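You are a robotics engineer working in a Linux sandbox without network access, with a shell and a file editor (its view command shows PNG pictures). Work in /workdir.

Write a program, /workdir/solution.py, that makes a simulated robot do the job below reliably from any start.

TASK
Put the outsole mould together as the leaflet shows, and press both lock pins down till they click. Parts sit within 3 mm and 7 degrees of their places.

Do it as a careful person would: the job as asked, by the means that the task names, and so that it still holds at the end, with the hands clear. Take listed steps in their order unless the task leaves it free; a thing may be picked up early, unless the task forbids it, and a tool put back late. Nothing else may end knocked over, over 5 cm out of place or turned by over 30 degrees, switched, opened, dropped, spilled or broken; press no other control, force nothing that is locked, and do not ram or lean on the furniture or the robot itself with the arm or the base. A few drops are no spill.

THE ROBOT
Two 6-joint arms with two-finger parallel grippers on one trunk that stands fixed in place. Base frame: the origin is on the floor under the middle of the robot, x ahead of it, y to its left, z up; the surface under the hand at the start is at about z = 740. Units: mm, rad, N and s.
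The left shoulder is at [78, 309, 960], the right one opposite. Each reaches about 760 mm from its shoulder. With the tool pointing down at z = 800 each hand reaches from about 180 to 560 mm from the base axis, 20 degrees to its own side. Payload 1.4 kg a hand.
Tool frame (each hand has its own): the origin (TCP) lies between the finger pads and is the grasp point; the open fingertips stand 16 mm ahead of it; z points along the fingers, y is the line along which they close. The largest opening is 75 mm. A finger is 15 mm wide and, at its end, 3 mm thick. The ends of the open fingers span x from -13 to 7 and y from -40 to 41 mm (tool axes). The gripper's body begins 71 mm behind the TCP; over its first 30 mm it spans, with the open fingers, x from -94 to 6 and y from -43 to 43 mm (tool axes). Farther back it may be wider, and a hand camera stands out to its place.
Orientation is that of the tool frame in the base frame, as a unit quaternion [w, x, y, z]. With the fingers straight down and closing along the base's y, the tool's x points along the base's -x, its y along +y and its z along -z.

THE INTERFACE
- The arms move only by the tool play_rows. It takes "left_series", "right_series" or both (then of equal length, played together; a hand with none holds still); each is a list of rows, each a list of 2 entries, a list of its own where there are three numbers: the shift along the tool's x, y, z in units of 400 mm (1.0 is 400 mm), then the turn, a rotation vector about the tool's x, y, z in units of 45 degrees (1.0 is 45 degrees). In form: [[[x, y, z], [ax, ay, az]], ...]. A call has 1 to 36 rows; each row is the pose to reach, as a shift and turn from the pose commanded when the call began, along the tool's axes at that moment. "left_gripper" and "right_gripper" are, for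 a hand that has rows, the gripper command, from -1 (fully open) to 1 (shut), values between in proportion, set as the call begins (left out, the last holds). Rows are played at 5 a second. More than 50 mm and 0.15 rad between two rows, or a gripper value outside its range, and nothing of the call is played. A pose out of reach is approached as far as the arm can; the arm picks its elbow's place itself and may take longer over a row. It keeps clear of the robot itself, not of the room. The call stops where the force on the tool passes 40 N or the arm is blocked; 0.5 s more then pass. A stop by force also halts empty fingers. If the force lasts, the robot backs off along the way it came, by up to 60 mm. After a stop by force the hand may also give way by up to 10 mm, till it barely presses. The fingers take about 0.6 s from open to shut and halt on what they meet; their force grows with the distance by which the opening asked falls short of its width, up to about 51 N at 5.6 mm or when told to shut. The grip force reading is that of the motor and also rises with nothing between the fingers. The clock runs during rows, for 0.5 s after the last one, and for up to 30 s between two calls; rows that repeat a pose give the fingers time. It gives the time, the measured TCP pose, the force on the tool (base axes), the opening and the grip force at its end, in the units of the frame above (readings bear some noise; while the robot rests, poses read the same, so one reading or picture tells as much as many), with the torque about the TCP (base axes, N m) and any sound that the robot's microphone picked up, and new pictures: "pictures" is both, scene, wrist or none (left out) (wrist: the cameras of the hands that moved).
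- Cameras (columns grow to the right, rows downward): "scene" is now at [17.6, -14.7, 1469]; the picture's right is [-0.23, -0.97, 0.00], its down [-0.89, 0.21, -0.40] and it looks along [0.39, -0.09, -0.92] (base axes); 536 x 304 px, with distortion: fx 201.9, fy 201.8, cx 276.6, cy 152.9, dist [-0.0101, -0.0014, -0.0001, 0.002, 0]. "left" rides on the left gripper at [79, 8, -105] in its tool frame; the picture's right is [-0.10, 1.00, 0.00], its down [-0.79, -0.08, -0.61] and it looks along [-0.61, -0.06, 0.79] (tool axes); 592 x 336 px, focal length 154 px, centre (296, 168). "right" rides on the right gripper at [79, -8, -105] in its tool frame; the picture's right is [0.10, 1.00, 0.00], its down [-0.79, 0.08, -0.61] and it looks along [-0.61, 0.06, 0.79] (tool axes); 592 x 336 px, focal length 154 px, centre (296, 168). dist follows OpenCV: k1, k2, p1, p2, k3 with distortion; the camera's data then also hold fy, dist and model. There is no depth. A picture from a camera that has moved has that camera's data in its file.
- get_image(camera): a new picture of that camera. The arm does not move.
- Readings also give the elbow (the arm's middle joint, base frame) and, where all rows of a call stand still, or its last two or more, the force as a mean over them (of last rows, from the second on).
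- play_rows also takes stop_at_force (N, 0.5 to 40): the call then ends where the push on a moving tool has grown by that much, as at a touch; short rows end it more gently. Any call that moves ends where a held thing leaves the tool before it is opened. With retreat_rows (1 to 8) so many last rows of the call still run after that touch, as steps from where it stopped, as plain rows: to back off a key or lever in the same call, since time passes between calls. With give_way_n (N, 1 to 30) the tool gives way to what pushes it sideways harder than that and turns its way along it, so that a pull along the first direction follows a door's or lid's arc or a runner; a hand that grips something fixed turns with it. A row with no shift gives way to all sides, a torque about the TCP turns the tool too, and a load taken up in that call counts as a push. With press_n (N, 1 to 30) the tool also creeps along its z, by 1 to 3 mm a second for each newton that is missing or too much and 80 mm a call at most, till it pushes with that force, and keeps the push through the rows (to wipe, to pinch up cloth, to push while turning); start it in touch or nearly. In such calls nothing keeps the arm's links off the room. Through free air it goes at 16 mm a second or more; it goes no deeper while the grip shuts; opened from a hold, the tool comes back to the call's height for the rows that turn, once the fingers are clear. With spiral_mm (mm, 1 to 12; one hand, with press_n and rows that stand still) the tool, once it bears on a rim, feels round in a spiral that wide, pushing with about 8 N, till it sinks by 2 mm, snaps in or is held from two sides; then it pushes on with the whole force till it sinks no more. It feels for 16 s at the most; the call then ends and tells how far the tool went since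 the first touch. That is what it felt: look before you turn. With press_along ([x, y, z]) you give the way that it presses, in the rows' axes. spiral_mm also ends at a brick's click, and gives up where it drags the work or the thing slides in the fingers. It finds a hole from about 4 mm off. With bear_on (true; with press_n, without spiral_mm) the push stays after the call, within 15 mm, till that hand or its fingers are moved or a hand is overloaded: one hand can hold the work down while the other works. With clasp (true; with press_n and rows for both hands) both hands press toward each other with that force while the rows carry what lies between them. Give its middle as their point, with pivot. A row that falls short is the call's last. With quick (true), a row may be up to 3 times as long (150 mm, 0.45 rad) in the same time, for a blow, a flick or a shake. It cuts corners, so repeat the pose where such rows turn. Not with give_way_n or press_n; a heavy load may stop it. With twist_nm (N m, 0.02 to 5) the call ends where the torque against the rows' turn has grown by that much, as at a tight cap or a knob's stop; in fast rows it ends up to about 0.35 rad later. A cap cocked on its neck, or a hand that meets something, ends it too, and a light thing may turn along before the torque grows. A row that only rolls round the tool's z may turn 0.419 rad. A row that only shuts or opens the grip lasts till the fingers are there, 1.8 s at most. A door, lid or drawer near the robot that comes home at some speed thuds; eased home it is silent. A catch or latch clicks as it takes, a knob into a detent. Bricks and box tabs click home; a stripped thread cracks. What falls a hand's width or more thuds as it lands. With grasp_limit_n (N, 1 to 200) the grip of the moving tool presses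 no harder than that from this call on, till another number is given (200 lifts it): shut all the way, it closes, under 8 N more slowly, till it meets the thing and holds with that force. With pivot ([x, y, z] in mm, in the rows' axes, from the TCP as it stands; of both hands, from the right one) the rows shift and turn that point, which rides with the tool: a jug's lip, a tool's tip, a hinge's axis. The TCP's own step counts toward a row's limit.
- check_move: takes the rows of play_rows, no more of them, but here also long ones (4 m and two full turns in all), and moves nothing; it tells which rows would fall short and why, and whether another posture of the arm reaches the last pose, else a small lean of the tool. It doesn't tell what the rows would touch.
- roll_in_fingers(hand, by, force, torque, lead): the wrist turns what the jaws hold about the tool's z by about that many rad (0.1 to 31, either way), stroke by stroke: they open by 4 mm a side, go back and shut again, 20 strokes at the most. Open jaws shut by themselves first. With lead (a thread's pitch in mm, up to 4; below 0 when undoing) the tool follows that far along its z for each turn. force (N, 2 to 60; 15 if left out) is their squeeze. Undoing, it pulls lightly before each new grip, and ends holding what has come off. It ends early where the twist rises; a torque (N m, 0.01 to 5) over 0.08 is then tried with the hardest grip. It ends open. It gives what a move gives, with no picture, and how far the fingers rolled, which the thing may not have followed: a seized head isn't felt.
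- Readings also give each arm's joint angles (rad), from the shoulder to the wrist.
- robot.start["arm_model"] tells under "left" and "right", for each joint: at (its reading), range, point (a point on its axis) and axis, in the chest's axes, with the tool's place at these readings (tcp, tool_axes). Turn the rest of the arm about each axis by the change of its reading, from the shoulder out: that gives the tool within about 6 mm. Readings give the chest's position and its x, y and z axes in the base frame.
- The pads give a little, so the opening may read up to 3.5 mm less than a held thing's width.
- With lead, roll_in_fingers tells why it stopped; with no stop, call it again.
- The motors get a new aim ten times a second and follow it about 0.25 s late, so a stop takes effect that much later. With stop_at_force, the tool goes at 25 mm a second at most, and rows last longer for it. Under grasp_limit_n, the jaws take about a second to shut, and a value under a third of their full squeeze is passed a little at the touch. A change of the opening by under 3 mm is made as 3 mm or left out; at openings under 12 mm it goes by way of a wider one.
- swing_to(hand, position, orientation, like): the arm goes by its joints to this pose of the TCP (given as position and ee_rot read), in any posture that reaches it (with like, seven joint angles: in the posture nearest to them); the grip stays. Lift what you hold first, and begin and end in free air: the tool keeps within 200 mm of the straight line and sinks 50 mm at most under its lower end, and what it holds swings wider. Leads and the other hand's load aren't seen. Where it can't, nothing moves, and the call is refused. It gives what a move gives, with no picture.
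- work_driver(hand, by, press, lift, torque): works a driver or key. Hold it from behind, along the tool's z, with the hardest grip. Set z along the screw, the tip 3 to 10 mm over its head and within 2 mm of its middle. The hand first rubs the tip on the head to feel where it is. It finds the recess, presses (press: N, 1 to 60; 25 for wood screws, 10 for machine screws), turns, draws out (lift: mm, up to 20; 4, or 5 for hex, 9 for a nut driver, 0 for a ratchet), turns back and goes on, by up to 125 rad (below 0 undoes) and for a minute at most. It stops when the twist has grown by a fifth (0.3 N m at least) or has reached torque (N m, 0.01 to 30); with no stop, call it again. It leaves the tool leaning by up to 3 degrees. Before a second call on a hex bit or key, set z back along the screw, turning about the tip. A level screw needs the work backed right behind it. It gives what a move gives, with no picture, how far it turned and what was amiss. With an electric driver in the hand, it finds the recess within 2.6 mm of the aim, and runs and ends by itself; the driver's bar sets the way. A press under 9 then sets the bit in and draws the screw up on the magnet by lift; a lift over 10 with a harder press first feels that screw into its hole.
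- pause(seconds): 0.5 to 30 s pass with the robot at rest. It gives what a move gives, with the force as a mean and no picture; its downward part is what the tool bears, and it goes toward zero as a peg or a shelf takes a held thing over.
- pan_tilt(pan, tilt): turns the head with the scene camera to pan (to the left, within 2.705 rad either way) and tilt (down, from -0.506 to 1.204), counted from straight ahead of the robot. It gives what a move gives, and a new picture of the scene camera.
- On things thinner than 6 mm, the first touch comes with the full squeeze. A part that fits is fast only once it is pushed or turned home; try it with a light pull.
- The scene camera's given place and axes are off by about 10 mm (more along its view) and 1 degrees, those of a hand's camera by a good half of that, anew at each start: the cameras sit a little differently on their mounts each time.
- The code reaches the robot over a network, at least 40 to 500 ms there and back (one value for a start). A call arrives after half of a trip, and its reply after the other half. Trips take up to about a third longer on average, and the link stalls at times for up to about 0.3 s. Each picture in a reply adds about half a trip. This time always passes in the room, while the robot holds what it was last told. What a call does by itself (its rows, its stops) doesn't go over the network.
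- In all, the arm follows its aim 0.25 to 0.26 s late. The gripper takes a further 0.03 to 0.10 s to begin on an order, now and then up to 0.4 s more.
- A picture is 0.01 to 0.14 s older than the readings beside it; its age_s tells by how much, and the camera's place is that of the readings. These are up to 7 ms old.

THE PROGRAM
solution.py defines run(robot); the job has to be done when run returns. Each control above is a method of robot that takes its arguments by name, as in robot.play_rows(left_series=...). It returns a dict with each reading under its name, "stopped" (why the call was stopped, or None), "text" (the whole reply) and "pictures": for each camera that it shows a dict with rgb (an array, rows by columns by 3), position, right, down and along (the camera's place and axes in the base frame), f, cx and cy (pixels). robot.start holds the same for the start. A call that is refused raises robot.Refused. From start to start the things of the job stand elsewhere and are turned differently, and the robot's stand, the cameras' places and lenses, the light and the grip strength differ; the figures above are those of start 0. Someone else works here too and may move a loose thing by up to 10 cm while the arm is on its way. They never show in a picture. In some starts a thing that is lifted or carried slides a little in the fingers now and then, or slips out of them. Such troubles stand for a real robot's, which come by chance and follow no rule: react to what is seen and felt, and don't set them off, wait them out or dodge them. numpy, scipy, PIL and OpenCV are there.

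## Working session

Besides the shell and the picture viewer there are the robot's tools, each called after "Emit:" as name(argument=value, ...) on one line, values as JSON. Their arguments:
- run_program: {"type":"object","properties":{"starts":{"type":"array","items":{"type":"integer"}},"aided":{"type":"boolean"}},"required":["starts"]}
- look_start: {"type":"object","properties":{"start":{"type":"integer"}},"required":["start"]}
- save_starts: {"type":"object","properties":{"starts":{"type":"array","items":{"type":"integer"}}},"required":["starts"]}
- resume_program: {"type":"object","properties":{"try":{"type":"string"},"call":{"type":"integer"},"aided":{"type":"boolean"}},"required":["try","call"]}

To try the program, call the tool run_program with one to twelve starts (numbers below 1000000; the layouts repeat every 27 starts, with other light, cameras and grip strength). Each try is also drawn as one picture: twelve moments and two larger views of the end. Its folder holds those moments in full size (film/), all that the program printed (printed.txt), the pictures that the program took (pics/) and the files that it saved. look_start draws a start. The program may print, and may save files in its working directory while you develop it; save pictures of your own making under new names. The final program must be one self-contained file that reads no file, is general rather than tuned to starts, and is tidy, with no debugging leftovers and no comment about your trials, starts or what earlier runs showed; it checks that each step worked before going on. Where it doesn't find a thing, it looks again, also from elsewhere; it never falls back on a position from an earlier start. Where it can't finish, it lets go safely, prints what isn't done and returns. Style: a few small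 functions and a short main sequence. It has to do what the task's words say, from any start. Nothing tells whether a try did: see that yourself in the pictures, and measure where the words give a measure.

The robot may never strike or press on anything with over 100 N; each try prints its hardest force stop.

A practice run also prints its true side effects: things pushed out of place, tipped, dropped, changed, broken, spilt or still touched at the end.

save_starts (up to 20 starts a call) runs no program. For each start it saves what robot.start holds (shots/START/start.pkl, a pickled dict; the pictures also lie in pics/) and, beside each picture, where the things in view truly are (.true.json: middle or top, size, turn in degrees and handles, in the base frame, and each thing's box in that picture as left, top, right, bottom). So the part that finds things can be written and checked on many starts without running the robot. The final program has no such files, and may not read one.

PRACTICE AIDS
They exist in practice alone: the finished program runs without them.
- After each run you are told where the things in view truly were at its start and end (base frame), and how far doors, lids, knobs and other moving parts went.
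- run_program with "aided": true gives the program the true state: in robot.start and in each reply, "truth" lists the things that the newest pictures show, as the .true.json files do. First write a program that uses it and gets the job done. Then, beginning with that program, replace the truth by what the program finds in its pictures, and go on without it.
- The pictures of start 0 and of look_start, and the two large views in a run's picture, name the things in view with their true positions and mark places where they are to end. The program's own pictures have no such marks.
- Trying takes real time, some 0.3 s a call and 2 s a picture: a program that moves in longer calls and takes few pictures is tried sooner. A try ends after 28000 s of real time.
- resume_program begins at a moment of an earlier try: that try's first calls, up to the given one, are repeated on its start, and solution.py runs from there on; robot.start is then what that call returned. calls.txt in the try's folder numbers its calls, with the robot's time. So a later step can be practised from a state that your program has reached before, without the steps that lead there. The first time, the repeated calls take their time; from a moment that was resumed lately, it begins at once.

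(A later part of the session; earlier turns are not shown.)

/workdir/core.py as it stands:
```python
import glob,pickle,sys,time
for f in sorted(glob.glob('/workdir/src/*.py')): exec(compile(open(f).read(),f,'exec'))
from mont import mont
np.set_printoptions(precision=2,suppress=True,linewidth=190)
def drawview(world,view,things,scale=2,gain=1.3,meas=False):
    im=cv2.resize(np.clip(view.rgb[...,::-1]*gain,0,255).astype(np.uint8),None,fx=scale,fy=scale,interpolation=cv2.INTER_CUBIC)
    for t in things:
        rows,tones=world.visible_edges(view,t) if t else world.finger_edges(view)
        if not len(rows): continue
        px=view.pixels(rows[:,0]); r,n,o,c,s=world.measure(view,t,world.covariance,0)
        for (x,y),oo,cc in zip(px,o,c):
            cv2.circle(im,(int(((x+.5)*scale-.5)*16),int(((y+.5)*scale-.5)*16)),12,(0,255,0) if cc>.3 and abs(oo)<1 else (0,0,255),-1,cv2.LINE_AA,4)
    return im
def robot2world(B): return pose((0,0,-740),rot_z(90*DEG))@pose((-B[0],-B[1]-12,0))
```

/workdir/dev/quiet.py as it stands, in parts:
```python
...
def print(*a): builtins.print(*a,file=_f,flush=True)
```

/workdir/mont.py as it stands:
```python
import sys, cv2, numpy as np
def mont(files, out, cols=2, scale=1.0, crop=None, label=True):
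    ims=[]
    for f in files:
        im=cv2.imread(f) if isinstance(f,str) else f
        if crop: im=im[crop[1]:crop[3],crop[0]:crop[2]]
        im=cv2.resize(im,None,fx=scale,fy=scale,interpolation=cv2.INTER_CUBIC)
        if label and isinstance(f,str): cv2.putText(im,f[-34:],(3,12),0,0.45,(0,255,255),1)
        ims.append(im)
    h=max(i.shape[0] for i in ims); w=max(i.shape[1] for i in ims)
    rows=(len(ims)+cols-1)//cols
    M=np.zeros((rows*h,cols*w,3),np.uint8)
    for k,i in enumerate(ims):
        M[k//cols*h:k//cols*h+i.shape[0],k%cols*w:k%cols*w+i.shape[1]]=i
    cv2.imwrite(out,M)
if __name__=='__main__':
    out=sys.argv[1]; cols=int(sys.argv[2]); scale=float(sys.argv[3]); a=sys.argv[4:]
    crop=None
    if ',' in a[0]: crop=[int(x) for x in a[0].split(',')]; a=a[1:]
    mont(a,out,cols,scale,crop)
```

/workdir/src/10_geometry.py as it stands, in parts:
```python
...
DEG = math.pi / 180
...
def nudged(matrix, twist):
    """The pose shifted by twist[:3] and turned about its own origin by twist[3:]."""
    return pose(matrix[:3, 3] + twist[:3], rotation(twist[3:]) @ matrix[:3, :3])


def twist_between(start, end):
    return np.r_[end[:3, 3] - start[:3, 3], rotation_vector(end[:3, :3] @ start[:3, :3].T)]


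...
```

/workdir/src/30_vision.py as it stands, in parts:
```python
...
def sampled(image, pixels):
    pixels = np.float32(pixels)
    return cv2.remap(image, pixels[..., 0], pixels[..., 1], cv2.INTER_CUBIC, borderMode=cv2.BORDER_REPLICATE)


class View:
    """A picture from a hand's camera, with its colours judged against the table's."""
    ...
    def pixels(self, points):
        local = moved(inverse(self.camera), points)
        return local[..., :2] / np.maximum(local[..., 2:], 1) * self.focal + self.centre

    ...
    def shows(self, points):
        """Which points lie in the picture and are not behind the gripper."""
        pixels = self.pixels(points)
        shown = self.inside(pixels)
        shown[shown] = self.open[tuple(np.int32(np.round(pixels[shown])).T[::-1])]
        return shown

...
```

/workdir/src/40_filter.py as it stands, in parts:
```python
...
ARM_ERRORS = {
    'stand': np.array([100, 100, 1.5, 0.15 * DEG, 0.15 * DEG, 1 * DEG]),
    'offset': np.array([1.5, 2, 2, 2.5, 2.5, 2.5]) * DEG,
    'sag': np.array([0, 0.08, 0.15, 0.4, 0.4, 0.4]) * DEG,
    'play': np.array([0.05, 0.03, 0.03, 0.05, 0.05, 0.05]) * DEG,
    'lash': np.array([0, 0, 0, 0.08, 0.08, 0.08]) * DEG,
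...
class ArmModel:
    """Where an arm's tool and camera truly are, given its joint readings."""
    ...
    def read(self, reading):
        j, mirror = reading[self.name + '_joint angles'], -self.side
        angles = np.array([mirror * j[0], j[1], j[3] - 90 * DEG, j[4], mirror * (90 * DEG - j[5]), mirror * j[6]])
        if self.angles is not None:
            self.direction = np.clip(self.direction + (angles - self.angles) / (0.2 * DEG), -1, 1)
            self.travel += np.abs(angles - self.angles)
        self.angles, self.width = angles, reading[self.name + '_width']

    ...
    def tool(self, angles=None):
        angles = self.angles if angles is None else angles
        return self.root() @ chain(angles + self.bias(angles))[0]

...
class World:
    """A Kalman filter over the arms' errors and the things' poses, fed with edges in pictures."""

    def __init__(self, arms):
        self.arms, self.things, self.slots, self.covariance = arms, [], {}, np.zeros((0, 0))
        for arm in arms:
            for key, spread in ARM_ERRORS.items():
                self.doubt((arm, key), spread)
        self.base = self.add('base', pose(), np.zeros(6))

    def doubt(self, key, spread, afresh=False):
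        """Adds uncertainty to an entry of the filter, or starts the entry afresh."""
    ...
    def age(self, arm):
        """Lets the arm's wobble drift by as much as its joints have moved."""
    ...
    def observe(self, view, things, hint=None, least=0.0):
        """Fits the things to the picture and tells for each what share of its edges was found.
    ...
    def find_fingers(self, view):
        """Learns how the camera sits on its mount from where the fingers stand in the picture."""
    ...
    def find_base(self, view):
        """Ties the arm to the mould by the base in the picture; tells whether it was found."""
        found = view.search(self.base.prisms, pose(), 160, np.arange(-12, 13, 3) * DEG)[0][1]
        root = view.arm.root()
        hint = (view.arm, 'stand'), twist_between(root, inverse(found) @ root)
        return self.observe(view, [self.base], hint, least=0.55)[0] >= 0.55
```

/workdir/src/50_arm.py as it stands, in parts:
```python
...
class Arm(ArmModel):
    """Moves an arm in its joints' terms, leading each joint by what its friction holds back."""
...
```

Emit:
run_program(starts=[0,3,12,18], aided=true)

```text
start 0: the program ran to its end; ended at 52 s after 34 calls; force stops 0; side effects: none; picture: runs/013_start0/film.png
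truly, at the start (base frame, mm): heel tread plate middle [619.0, -313.0, 752.0], turned -77.0 degrees; arch tread plate middle [495.0, -296.0, 747.0], turned 5.0 degrees; ball tread plate middle [365.0, -392.0, 747.0], turned -114.0 degrees; toe tread plate middle [539.0, -408.0, 747.0], turned -25.0 degrees; heel filler middle [350.0, -244.0, 745.0], turned -94.0 degrees; mould frame middle [404.0, -57.0, 751.0], turned -77.0 degrees; mould lid middle [491.0, 147.0, 755.0], turned 2.0 degrees; guide pin middle [617.0, 235.0, 782.0], turned -90.0 degrees; air vent middle [403.0, 235.0, 776.0], turned -90.0 degrees; guide pin middle [577.0, 235.0, 782.0], turned -90.0 degrees; air vent middle [369.0, 235.0, 776.0], turned -90.0 degrees; pouring bush middle [443.0, 235.0, 779.0], turned -90.0 degrees; lock pin middle [763.0, 113.0, 750.0], turned -56.0 degrees; lock pin middle [678.0, 110.0, 750.0], turned -117.0 degrees; yellow sandal middle [427.0, 495.0, 760.0], turned -5.0 degrees; shoe box right lid wing middle [381.0, 673.0, 741.0], turned to 0.0 degrees (shut 90.0, open 0.0)
truly, at the end (base frame, mm): heel tread plate middle [619.0, -313.0, 752.0], turned -77.0 degrees; arch tread plate middle [495.0, -296.0, 747.0], turned 5.0 degrees; ball tread plate middle [365.0, -392.0, 747.0], turned -114.0 degrees; toe tread plate middle [539.0, -408.0, 747.0], turned -25.0 degrees; heel filler middle [350.0, -244.0, 745.0], turned -94.0 degrees; mould frame middle [404.0, -57.0, 751.0], turned -77.0 degrees; mould lid middle [491.0, 147.0, 755.0], turned 2.0 degrees; guide pin middle [617.0, 235.0, 782.0], turned -90.0 degrees; guide pin middle [577.0, 235.0, 782.0], turned -90.0 degrees; pouring bush middle [443.0, 235.0, 779.0], turned -90.0 degrees; lock pin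 middle [763.0, 113.0, 750.0], turned -56.0 degrees; lock pin middle [678.0, 110.0, 750.0], turned -117.0 degrees; yellow sandal middle [427.0, 495.0, 760.0], turned -5.0 degrees; shoe box right lid wing middle [381.0, 673.0, 741.0], turned to 0.0 degrees (shut 90.0, open 0.0); shoe box lid flap middle [502.0, 580.0, 741.0], turned to 0.0 degrees (shut 90.0, open 0.0); buckle pack middle [577.0, 495.0, 751.0], turned -82.0 degrees
truly, parts that move: shoe box right lid wing turns from 90 (shut) to 0 (open) degrees: 0 at the start, 0 to 0 on the way, 0 at the end; shoe box lid flap turns from 90 (shut) to 0 (open) degrees: 0 at the start, 0 to 0 on the way, 0 at the end

start 3: the program ran to its end; ended at 47 s after 26 calls; force stops 0; side effects: none; picture: runs/013_start3/film.png
truly, at the start (base frame, mm): heel tread plate middle [488.0, -467.0, 752.0], turned 100.0 degrees; arch tread plate middle [397.0, -370.0, 747.0], turned -170.0 degrees; ball tread plate middle [498.0, -324.0, 747.0], turned 2.0 degrees; toe tread plate middle [617.0, -387.0, 747.0], turned 166.0 degrees; size stamp middle [517.0, -251.0, 750.0], turned 77.0 degrees; heel filler middle [574.0, -310.0, 745.0], turned -144.0 degrees; mould frame middle [484.0, -87.0, 751.0], turned -92.0 degrees; mould lid middle [540.0, 111.0, 755.0], turned 2.0 degrees; guide pin middle [667.0, 235.0, 782.0], turned -90.0 degrees; air vent middle [453.0, 235.0, 776.0], turned -90.0 degrees; guide pin middle [627.0, 235.0, 782.0], turned -90.0 degrees; air vent middle [419.0, 235.0, 776.0], turned -90.0 degrees; pouring bush middle [493.0, 235.0, 779.0], turned -90.0 degrees; lock pin middle [393.0, 29.0, 750.0], turned 109.0 degrees; lock pin middle [696.0, 323.0, 750.0], turned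 -152.0 degrees; yellow sandal middle [477.0, 495.0, 760.0], turned -5.0 degrees
truly, at the end (base frame, mm): heel tread plate middle [488.0, -467.0, 752.0], turned 100.0 degrees; arch tread plate middle [397.0, -370.0, 747.0], turned -170.0 degrees; ball tread plate middle [498.0, -324.0, 747.0], turned 2.0 degrees; toe tread plate middle [617.0, -387.0, 747.0], turned 166.0 degrees; size stamp middle [517.0, -251.0, 750.0], turned 77.0 degrees; heel filler middle [574.0, -310.0, 745.0], turned -144.0 degrees; mould frame middle [484.0, -87.0, 751.0], turned -92.0 degrees; mould lid middle [540.0, 111.0, 755.0], turned 2.0 degrees; guide pin middle [667.0, 235.0, 782.0], turned -90.0 degrees; air vent middle [453.0, 235.0, 776.0], turned -90.0 degrees; guide pin middle [627.0, 235.0, 782.0], turned -90.0 degrees; air vent middle [419.0, 235.0, 776.0], turned -90.0 degrees; pouring bush middle [493.0, 235.0, 779.0], turned -90.0 degrees; lock pin middle [393.0, 29.0, 750.0], turned 109.0 degrees; lock pin middle [696.0, 323.0, 750.0], turned -152.0 degrees; yellow sandal middle [477.0, 495.0, 760.0], turned -5.0 degrees

start 12: the program ran to its end; ended at 56 s after 34 calls; force stops 0; side effects: none; picture: runs/013_start12/film.png
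truly, at the start (base frame, mm): heel tread plate middle [645.0, -183.0, 752.0], turned 101.0 degrees; arch tread plate middle [553.0, -162.0, 747.0], turned -21.0 degrees; ball tread plate middle [642.0, 41.0, 747.0], turned 75.0 degrees; toe tread plate middle [473.0, -168.0, 747.0], turned -172.0 degrees; size stamp middle [570.0, -261.0, 750.0], turned -20.0 degrees; heel filler middle [630.0, -289.0, 745.0], turned -98.0 degrees; mould frame middle [443.0, 57.0, 751.0], turned 95.0 degrees; mould lid middle [536.0, 306.0, 755.0], turned -11.0 degrees; guide pin middle [617.0, 435.0, 782.0], turned -90.0 degrees; air vent middle [403.0, 435.0, 776.0], turned -90.0 degrees; guide pin middle [577.0, 435.0, 782.0], turned -90.0 degrees; air vent middle [369.0, 435.0, 776.0], turned -90.0 degrees; pouring bush middle [443.0, 435.0, 779.0], turned -90.0 degrees; lock pin middle [340.0, 123.0, 750.0], turned -110.0 degrees; lock pin middle [350.0, 277.0, 750.0], turned 102.0 degrees; yellow sandal middle [427.0, 695.0, 760.0], turned -5.0 degrees
truly, at the end (base frame, mm): heel tread plate middle [645.0, -183.0, 752.0], turned 101.0 degrees; arch tread plate middle [553.0, -162.0, 747.0], turned -21.0 degrees; ball tread plate middle [642.0, 41.0, 747.0], turned 75.0 degrees; toe tread plate middle [473.0, -168.0, 747.0], turned -172.0 degrees; size stamp middle [570.0, -261.0, 750.0], turned -20.0 degrees; heel filler middle [630.0, -289.0, 745.0], turned -98.0 degrees; mould frame middle [443.0, 57.0, 751.0], turned 95.0 degrees; mould lid middle [536.0, 306.0, 755.0], turned -11.0 degrees; guide pin middle [617.0, 435.0, 782.0], turned -90.0 degrees; guide pin middle [577.0, 435.0, 782.0], turned -90.0 degrees; pouring bush middle [443.0, 435.0, 779.0], turned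 -90.0 degrees; lock pin middle [340.0, 123.0, 750.0], turned -110.0 degrees; lock pin middle [350.0, 277.0, 750.0], turned 102.0 degrees; yellow sandal middle [427.0, 695.0, 760.0], turned -5.0 degrees
truly, parts that move: shoe box lid flap turns from 90 (shut) to 0 (open) degrees: 0 at the start, 0 to 0 on the way, 0 at the end

start 18: the program ran to its end; ended at 63 s after 38 calls; force stops 0; side effects: none; picture: runs/013_start18/film.png
truly, at the start (base frame, mm): heel tread plate middle [229.0, -90.0, 752.0], turned -40.0 degrees; arch tread plate middle [437.0, -317.0, 747.0], turned -52.0 degrees; ball tread plate middle [424.0, -453.0, 747.0], turned -168.0 degrees; toe tread plate middle [532.0, 61.0, 747.0], turned 109.0 degrees; size stamp middle [554.0, -121.0, 750.0], turned 100.0 degrees; heel filler middle [530.0, -234.0, 745.0], turned 114.0 degrees; mould frame middle [337.0, -143.0, 751.0], turned -83.0 degrees; mould lid middle [436.0, 165.0, 755.0], turned -5.0 degrees; guide pin middle [517.0, 285.0, 782.0], turned -90.0 degrees; air vent middle [303.0, 285.0, 776.0], turned -90.0 degrees; guide pin middle [477.0, 285.0, 782.0], turned -90.0 degrees; air vent middle [269.0, 285.0, 776.0], turned -90.0 degrees; pouring bush middle [343.0, 285.0, 779.0], turned -90.0 degrees; lock pin middle [233.0, 127.0, 750.0], turned -119.0 degrees; lock pin middle [534.0, 375.0, 750.0], turned -108.0 degrees; mould leaflet middle [698.0, -119.0, 873.0], turned -90.0 degrees
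truly, at the end (base frame, mm): heel tread plate middle [229.0, -90.0, 752.0], turned -40.0 degrees; arch tread plate middle [437.0, -317.0, 747.0], turned -52.0 degrees; ball tread plate middle [424.0, -453.0, 747.0], turned -168.0 degrees; toe tread plate middle [532.0, 61.0, 747.0], turned 109.0 degrees; size stamp middle [554.0, -121.0, 750.0], turned 100.0 degrees; heel filler middle [530.0, -234.0, 745.0], turned 114.0 degrees; mould frame middle [337.0, -143.0, 751.0], turned -83.0 degrees; mould lid middle [436.0, 165.0, 755.0], turned -5.0 degrees; guide pin middle [517.0, 285.0, 782.0], turned -90.0 degrees; guide pin middle [477.0, 285.0, 782.0], turned -90.0 degrees; pouring bush middle [343.0, 285.0, 779.0], turned -90.0 degrees; lock pin middle [233.0, 127.0, 750.0], turned -119.0 degrees; lock pin middle [534.0, 375.0, 750.0], turned -108.0 degrees; yellow sandal middle [327.0, 545.0, 760.0], turned -5.0 degrees; buckle pack middle [477.0, 545.0, 751.0], turned -82.0 degrees; shoe box lid flap middle [402.0, 630.0, 741.0], turned to 0.0 degrees (shut 90.0, open 0.0)
truly, parts that move: shoe box lid flap turns from 90 (shut) to 0 (open) degrees: 0 at the start, 0 to 0 on the way, 0 at the end; shoe box right lid wing turns from 90 (shut) to 0 (open) degrees: 0 at the start, 0 to 0 on the way, 0 at the end
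```

```bash
cd /workdir && for s in 0 3; do echo == $s; cut -c1-170 runs/013_start$s/out.txt; done; for s in 12 18; do grep base runs/013_start$s/out.txt; done; python3 mont.py v/a.png 3 0.75 $(ls runs/013_start18/pics/*right.png | head -7 | tail -6) $(ls runs/013_start0/pics/*left.png | head -7 | tail -6)
```

```text
== 0
[0] right [0.22 0.14 0.16 1.26 0.   0.22] [ 231.63 -201.57  223.03]
[1] 0.8 [2. 0. 0. 0. 0. 0.]
[2] [ 433.75 -259.82  225.39]
[2] left [0.46 0.11 0.21 1.26 0.01 0.46] [-434.17 -239.07  220.76]
[3] 3.5 [2. 0. 0. 0. 0. 0.]
[4] [-438.25 -257.94  224.52]
[6] fingers 1.0 [-0.56  2.76 14.79]
[6] base True [-86.04 -30.56  -0.03]
[8] (30, -120, 170) 0.6 [0.84 1.  ] [-85.5  -31.91   0.03] [ 0.33 -0.17 -0.57 -1.13  0.5  -1.29]
[10] (120, -60, 150) 0.6 [0.83 1.  ] [-89.9  -34.38  -0.06] [-0.16 -0.13 -0.61 -1.03  0.78 -1.88]
[12] (250, -170, 170) 1.0 [0.79 0.98] [-89.29 -34.35  -0.04] [-0.15 -0.07 -0.89 -1.04  0.85 -1.82]
[14] (250, 0, 170) 0.6 [0.8 1. ] [-89.78 -34.95  -0.04] [-0.22  0.25 -0.76 -0.97  0.92 -1.83]
[14] skip (380, -150, 170)
[16] (380, 0, 170) 0.6 [0.85 1.  ] [-89.3  -35.05  -0.05] [-0.21  0.35 -0.69 -1.04  0.96 -1.81]
[18] (30, -200, 170) 0.9 [0.82 0.97] [-89.2  -35.02  -0.03] [-0.18  0.46 -0.72 -1.    0.9  -1.79]
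[21] fingers 0.9987243181094527 [ 2.36 -1.42  7.47]
[21] base True [-101.29  -14.14    0.06]
[23] (-30, -120, 170) 0.9 [0.86 0.98] [-88.67 -16.08   0.04] [ 0.82  0.12  0.36  3.07 -1.06  2.47]
[25] (-120, -60, 150) 1.1 [0.86 0.98] [-86.65 -15.83   0.02] [ 0.9   0.1   0.38  3.25 -1.01  2.35]
[27] (-250, -170, 170) 0.9 [0.82 1.  ] [-90.39 -13.95   0.  ] [ 0.6   0.7  -0.92  4.06 -0.99  1.75]
[29] (-250, 0, 170) 0.7 [0.85 1.  ] [-90.08 -11.88   0.13] [ 0.52  0.13 -0.34  4.29 -1.08  1.45]
[31] (-380, -150, 170) 0.8 [0.83 0.98] [-89.21 -11.87   0.18] [ 0.65  0.08 -0.58  4.52 -1.29  1.54]
[33] (-380, 0, 170) 0.6 [0.87 1.  ] [-89.88 -10.46   0.16] [ 0.55 -0.38 -0.13  4.48 -1.31  1.36]
[33] skip (-30, -200, 170)
== 3
[0] right [-0.74  0.08  0.23  1.25  0.   -0.74] [ 497.79 -286.53  222.52]
[1] 0.8 [-2.  0.  0.  2.  0.  0.]
[2] [ 439.14 -258.93  224.24]
[2] left [ 0.42  0.1   0.21  1.25 -0.    0.42] [-422.12 -230.7   223.5 ]
[3] 3.5 [ 0. -2.  0.  0.  0.  0.]
[4] [-436.65 -257.83  224.76]
[6] fingers 1.0 [ 0.47 -2.8  -5.29]
[6] base True [-88.27 -67.17   0.18]
[8] (30, -120, 170) 0.6 [0.81 0.99] [-88.08 -60.03   0.02] [ 0.47 -0.24  0.17  3.63 -1.61  1.71]
[10] (120, -60, 150) 0.6 [0.81 0.98] [-90.14 -63.01   0.03] [ 0.2   0.07 -0.16  3.64 -1.57  1.36]
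[12] (250, -170, 170) 1.0 [0.76 0.98] [-88.6  -63.37   0.09] [ 0.32  0.25 -0.27  3.63 -1.66  1.49]
[14] (250, 0, 170) 0.6 [0.78 0.98] [-89.86 -63.77   0.07] [ 0.26  0.43 -0.32  3.8  -1.68  1.48]
[14] skip (380, -150, 170)
[16] (380, 0, 170) 0.9 [0.84 0.98] [-90.74 -65.01   0.01] [ 0.18  0.57 -0.59  3.89 -1.7   1.36]
[18] (30, -200, 170) 0.8 [0.75 0.98] [-90.34 -65.01  -0.03] [ 0.23  0.62 -0.69  3.9  -1.76  1.37]
[21] fingers 0.984375 [-0.32  2.48  6.31]
[21] base True [-88.23 -83.9   -0.01]
[23] (-30, -120, 170) 0.9 [0.84 1.  ] [-95.54 -86.99  -0.04] [ 0.28 -0.18 -0.69 -1.85 -2.4  -2.02]
[23] skip (-120, -60, 150)
[23] skip (-250, -170, 170)
[23] skip (-250, 0, 170)
[23] skip (-380, -150, 170)
[25] (-380, 0, 170) 0.9 [0.86 1.  ] [-97.14 -89.66  -0.17] [ 0.33  0.1  -0.48 -2.58 -2.41 -1.79]
[25] skip (-30, -200, 170)
[6] base True [117.63 -18.79   0.01]
[21] base True [114.87 -31.01   0.06]
[6] base True [-41.32  64.31  -0.05]
[23] base True [-46.21  70.55  -0.01]
```

View /workdir/v/a.png

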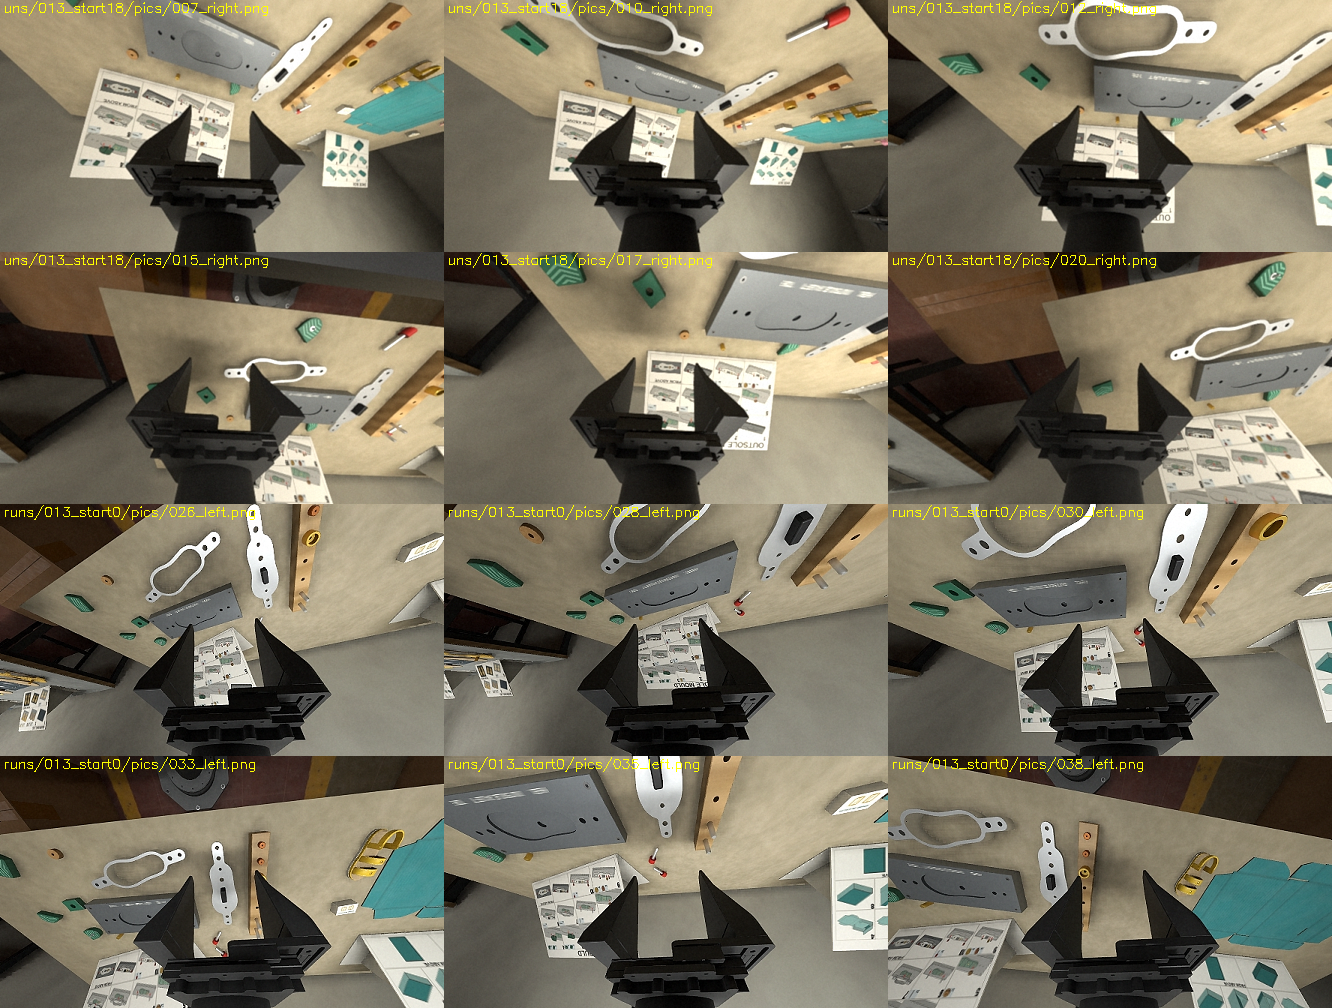

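```bash
cd /workdir && cat > rp.py <<'E'
from core import *
class Fake:
    def __init__(s,st): s.start=st
def replay(run,tie=False):
    st,L=pickle.load(open(f'runs/{run}/log.pkl','rb')); arms={h:Arm(Fake(st),h) for h in('right','left')}; W=World(list(arms.values())); n={'left':0,'right':0}
    if tie:
        a,b=(W.slots[x,'stand'] for x in arms.values()); W.covariance[a,b]=W.covariance[b,a]=np.diag([100**2-tie**2]*2+[0]*4)
    for name,kw,o in L:
        if 'refused' in o: continue
        for h,a in arms.items():
            a.read(o)
            if h in o.get('pictures',{}):
                W.age(a); v=View(a,o['pictures'][h]); n[h]+=1
                if n[h]==1: W.find_fingers(v); W.find_base(v); g=1
                else:
                    T=a.tool(); g=W.observe(v,[W.base,None]); v.innov=twist_between(T,a.tool())
                yield W,a,v,n[h],o
E
cat > t10.py <<'E'
from rp import *
for s in (0,3,12,18):
  for tie in (0,2):
    I=[]
    for W,a,v,n,o in replay(f'013_start{s}',tie):
        if n>2: I.append(v.innov)
    I=np.array(I); print(s,tie,np.sqrt((I[:,:3]**2).mean(0)),np.sqrt((I[:,3:]**2).mean(0))/DEG,*[x.errors['stand'][:2] for x in W.arms],*[x.errors['mount'][:3] for x in W.arms])
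ims=[]
for s in (0,3,12,18):
    for W,a,v,n,o in replay(f'013_start{s}',2):
        if n==2 and a.name=='right':
            off=np.arange(-200,201)*2.; P=np.stack(np.broadcast_arrays(off,(150+off[250:130:-1])[:,None],0),-1); px=v.pixels(P); sh=v.shows(P)
            rgb=sampled(v.rgb,px); l=np.log(rgb+6); c=np.dstack([l[...,0]-l[...,1],l[...,1]-l[...,2],l[...,1]])-np.r_[a.table_hue,a.table_light]
            ims+=[np.uint8(np.clip(rgb[...,::-1]*sh[...,None],0,255))]+[np.uint8(np.clip(128+x,0,255))[...,None].repeat(3,2) for x in (-(c[...,0]+c[...,1])*600,c[...,2]*300)]
mont(ims,'v/a.png',3)
E
python3 t10.py
```

```text
0 0 [1.07 1.46 1.16] [0.14 0.19 0.18] [-89.2  -35.02] [-89.88 -10.46] [-0.52  2.71 15.15] [ 2.35 -0.97  7.65]
0 2 [1.53 1.52 1.77] [0.19 0.25 0.21] [-88.72 -32.09] [-87.33 -23.25] [-0.51  2.72 15.14] [ 2.28 -1.04  7.57]
3 0 [1.33 0.76 0.53] [0.26 0.09 0.1 ] [-90.34 -65.01] [-97.14 -89.66] [ 0.17 -1.91 -4.73] [-0.45  2.37  6.45]
3 2 [1.01 1.46 0.51] [0.13 0.07 0.18] [-90.39 -66.81] [-90.86 -72.42] [ 0.15 -1.91 -4.73] [-0.28  2.49  6.46]
12 0 [1.61 1.52 1.3 ] [0.18 0.24 0.18] [114.49  -7.77] [111.07 -25.15] [ 2.32  2.72 -1.02] [ 0.76 -1.37 -4.59]
12 2 [1.55 1.49 1.48] [0.18 0.27 0.21] [111.72 -14.14] [111.01 -21.95] [ 2.27  2.7  -1.06] [ 0.75 -1.39 -4.61]
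18 0 [1.   0.63 0.58] [0.14 0.2  0.1 ] [-36.76  60.75] [-44.37  67.03] [-2.31 -0.31 -4.81] [5.01 1.43 4.59]
18 2 [1.08 1.12 0.7 ] [0.16 0.21 0.14] [-37.59  61.39] [-42.72  64.9 ] [-2.32 -0.35 -4.82] [5.   1.44 4.56]
```

View /workdir/v/a.png

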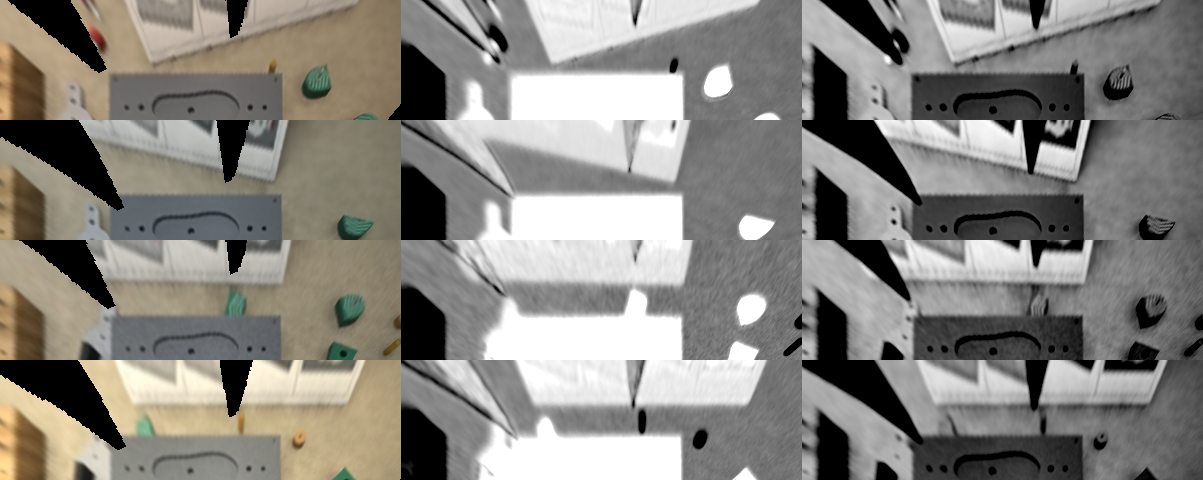

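```bash
cd /workdir && cat > t11.py <<'E'
import core
from core import *
from t6 import *
def trial(s,h,mod,stand):
    E=dict(ARM0); E.update(mod); core.ARM_ERRORS.clear(); core.ARM_ERRORS.update(E)
    L=pickle.load(open(f'runs/010_start{s}/log.pkl','rb')); B=L[-1].get('B',(450,0))
    a=ArmModel(h,L[0]); a.stand=robot2world((B[0],B[1]-12))@a.shoulder; W=World([a]); W.doubt((a,'stand'),np.array([stand,stand,1.5,.003,.003,.003]),True); V=[]
    for o in L[1:]:
        if o.get('hand')!=h: continue
        a.read(o)
        if o.get('pictures'): V.append((o,a.direction.copy(),a.travel.copy())); a.travel[:]=0
    order=V[2:4]+V[4:]+V[:2]; I=[]
    for n,(o,d,t) in enumerate(order):
        a.read(o); a.direction=d; a.travel=t; W.age(a); v=View(a,o['pictures'][h])
        if n==0: W.find_fingers(v); W.find_base(v)
        T=a.tool(); g=W.observe(v,[W.base]+[None]*(n<8))[0]
        if n>5 and g>.6: I.append(twist_between(T,a.tool()))
    I=np.array(I); return np.sqrt((I[:,:3]**2).sum(1).mean()),np.sqrt((I[:,3:]**2).sum(1).mean())/DEG,a,B
ARM0=dict(core.ARM_ERRORS)
old_tool=ArmModel.tool; old_rates=World.tool_rates
def tool(s,angles=None):
    T=old_tool(s,angles); return T@nudged(np.eye(4),s.errors['grip']) if 'grip' in s.errors else T
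def rates(s,arm):
    r=old_rates(s,arm)
    if 'grip' in arm.errors: r[:,s.slots[arm,'grip']]=np.kron(np.eye(2),arm.tool()[:3,:3])
    return r
ArmModel.tool=tool; World.tool_rates=rates
for s in (0,3,8,10,13):
  for h in('right','left'):
    for name,mod,stand in (('free',{},25),('tied',{},3),('grip',{'grip':np.array([8,8,8,.03,.03,.03])},25)):
        e,r,a,B=trial(s,h,mod,stand)
        print(s,h,name,round(e,2),round(r,2),a.errors['stand'][:3].round(1),(a.errors['offset']/DEG).round(1),*([a.errors['grip'][:3].round(1),(a.errors['grip'][3:]/DEG).round(1)] if mod else []))
E
python3 t11.py
```

```text
0 right free 0.66 0.16 [10.9 -5.4  0.7] [-0.2  0.1 -0.7 -1.1  0.8 -1.7]
0 right tied 0.71 0.17 [ 9.9 -5.1  0.7] [-0.3 -0.1 -0.5 -1.1  0.8 -1.7]
0 right grip 0.8 0.17 [10.6 -5.8 -0.1] [-0.3  0.3 -0.7 -1.2  0.8 -1.1] [-1.2 -0.4 -1.7] [-0.1  0.1 -0.6]
0 left free 1.5 0.28 [ 8.7 18.2 -0.2] [ 0.7  0.9 -0.3  4.8 -1.5  1.4]
0 left tied 4.27 0.9 [1.3 4.8 1.1] [ 0.8  3.5 -2.6  4.6 -1.4  1.9]
0 left grip 1.65 0.32 [ 8.2 18.   0.3] [ 0.7  1.  -0.5  4.8 -1.5  1.1] [ 1.2 -0.6  0.9] [0.  0.1 0.4]
3 right free 1.46 0.25 [13.  15.1 -1.1] [ 0.7  0.9 -1.6  4.5 -1.6  1.5]
3 right tied 1.71 0.3 [11.5 13.9 -0.8] [ 0.5  1.1 -1.7  4.5 -1.6  1.5]
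3 right grip 1.73 0.24 [13.3 15.  -0.3] [ 0.7  0.8 -1.6  4.6 -1.6  1. ] [0.4 0.5 1.8] [ 0.  -0.   0.5]
3 left free 1.42 0.25 [  5.  -10.9   0.6] [ 0.7 -0.1 -1.2 -2.  -2.6 -1.7]
3 left tied 1.53 0.28 [ 3.9 -9.2  0.3] [ 0.5 -0.4 -1.  -2.1 -2.6 -1.7]
3 left grip 2.03 0.31 [  4.4 -11.3  -0. ] [ 0.7 -0.1 -1.4 -1.8 -2.7 -1.3] [-0.3 -0.4  0.3] [-0.2  0.1 -0.4]
8 right free 0.82 0.2 [  9.6 -11.6   0.6] [ 0.1 -0.8  0.3 -3.2 -0.4 -0.4]
8 right tied 0.8 0.2 [  8.8 -10.3   0.5] [ 0.1 -1.3  0.7 -3.2 -0.5 -0.3]
8 right grip 0.86 0.21 [  9.2 -11.7   0.1] [ 0.  -0.7  0.3 -3.2 -0.5 -0.2] [-0.3 -0.2 -1.3] [-0.1 -0.  -0.2]
8 left free 0.76 0.15 [12.9 12.8 -0.2] [-0.5 -0.  -0.4  2.6  2.7 -2. ]
8 left tied 0.96 0.17 [12.  11.7 -0. ] [-0.5  0.5 -0.7  2.6  2.6 -2. ]
8 left grip 0.86 0.17 [13.2 13.2 -0.4] [-0.5  0.  -0.4  2.6  2.7 -1.3] [ 0.  -0.3 -0.7] [-0.  -0.2 -0.7]
10 right free 0.66 0.14 [13.  -5.4  1. ] [-0.8 -0.2 -0.5 -1.2  2.4  0.9]
10 right tied 0.82 0.15 [11.5 -5.3  1. ] [-1.  -0.4 -0.4 -1.2  2.4  0.8]
10 right grip 0.72 0.14 [12.6 -5.2  0.3] [-0.8 -0.1 -0.4 -1.4  2.3  0.6] [-0.8 -0.4 -2.2] [-0.1  0.1  0.4]
10 left free 1.32 0.25 [ 8.6 11.7  0.1] [ 0.3  0.1 -0.   2.1 -0.4 -2.9]
10 left tied 1.39 0.26 [ 7.9 10.8 -0.1] [ 0.3  0.5 -0.3  2.2 -0.4 -2.9]
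10 left grip 1.36 0.27 [ 8.8 11.7  0.3] [ 0.3  0.1  0.   2.2 -0.4 -1.8] [ 0.  -0.9 -0. ] [ 0.  -0.1 -1. ]
13 right free 1.17 0.22 [11.3 -8.7  0.3] [-0.7 -0.3  0.1 -2.3  2.6 -3.8]
13 right tied 1.09 0.23 [10.6 -8.2  0.2] [-0.7 -0.6  0.3 -2.4  2.6 -3.8]
13 right grip 1.39 0.27 [11.3 -9.3  0.2] [-0.8 -0.3 -0.1 -2.3  2.6 -2.5] [-0.2 -0.6  0.3] [-0.   0.1 -1.5]
13 left free 0.7 0.16 [11.   6.9 -0.9] [-0.1 -0.3  0.   1.2  0.6  0.3]
13 left tied 0.84 0.16 [10.3  6.3 -0.9] [-0.2 -0.1 -0.2  1.3  0.6  0.2]
13 left grip 0.74 0.16 [10.9  6.9 -0.6] [-0.2 -0.5  0.1  1.3  0.6  0.3] [0.1 0.5 1.3] [ 0.2  0.3 -0. ]
```

```bash
cd /workdir && python3 - <<'E'
s=open('t11.py').read()
s=s.replace("np.array([stand,stand,1.5,.003,.003,.003])","np.array(stand)")
a=s.index("for s in (0,3,8,10,13):")
s=s[:a]+'''R={}
for s in (0,3,8,10,13):
  for h in('right','left'):
    out=f'{s} {h} '
    for name,mod,stand in (('z1.5',{},[25,25,1.5,.003,.003,.003]),('z8',{},[25,25,8,.003,.003,.003]),('z8 off1',{'offset':np.array([.7,.7,.8,3,2.5,2.5])*DEG},[25,25,8,.002,.002,.003])):
        e,r,a,B=trial(s,h,mod,stand); R.setdefault(name,[]).append((e,r))
        out+=f"| {e:.2f} {r:.2f} z {a.errors['stand'][2]:.1f} {(a.errors['offset']/DEG).round(1)[1:4]} "
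    print(out)
for k in R: print(k,np.mean(R[k],0))
'''
open('t11.py','w').write(s)
E
python3 t11.py
```

```text
0 right | 0.66 0.16 z 0.7 [ 0.1 -0.7 -1.1] | 0.67 0.16 z 2.2 [ 0.4 -0.6 -1.3] | 0.70 0.17 z 2.4 [ 0.1 -0.4 -1.3] 
0 left | 1.50 0.28 z -0.2 [ 0.9 -0.3  4.8] | 1.53 0.29 z -0.6 [ 0.9 -0.4  4.9] | 1.57 0.27 z -1.0 [ 0.3 -0.1  4.9] 
3 right | 1.46 0.25 z -1.1 [ 0.9 -1.6  4.5] | 1.47 0.25 z -3.7 [ 0.5 -1.6  4.9] | 1.41 0.25 z -3.7 [ 0.2 -1.1  4.8] 
3 left | 1.42 0.25 z 0.6 [-0.1 -1.2 -2. ] | 1.41 0.25 z 2.8 [ 0.1 -1.  -2.3] | 1.44 0.25 z 3.3 [ 0.  -0.6 -2.5] 
8 right | 0.82 0.20 z 0.6 [-0.8  0.3 -3.2] | 0.82 0.20 z 1.5 [-0.7  0.3 -3.3] | 0.98 0.22 z 2.4 [-0.7  0.2 -3.4] 
8 left | 0.76 0.15 z -0.2 [-0.  -0.4  2.6] | 0.82 0.15 z -0.7 [-0.1 -0.4  2.7] | 0.81 0.16 z -0.2 [-0.2 -0.3  2.6] 
10 right | 0.66 0.14 z 1.0 [-0.2 -0.5 -1.2] | 0.67 0.14 z 3.9 [ 0.2 -0.5 -1.6] | 0.71 0.15 z 4.5 [-0.  -0.3 -1.6] 
10 left | 1.32 0.25 z 0.1 [ 0.1 -0.   2.1] | 1.38 0.25 z 0.4 [0.2 0.  2.1] | 1.48 0.28 z 0.6 [-0.1  0.   2.1] 
13 right | 1.17 0.22 z 0.3 [-0.3  0.1 -2.3] | 1.19 0.22 z 1.0 [-0.2  0.1 -2.4] | 1.40 0.25 z 1.8 [-0.2  0.1 -2.4] 
13 left | 0.70 0.16 z -0.9 [-0.3  0.   1.2] | 0.70 0.16 z -3.0 [-0.6 -0.   1.5] | 0.71 0.17 z -2.1 [-0.6 -0.   1.5] 
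z1.5 [1.05 0.21]
z8 [1.07 0.21]
z8 off1 [1.12 0.22]
```

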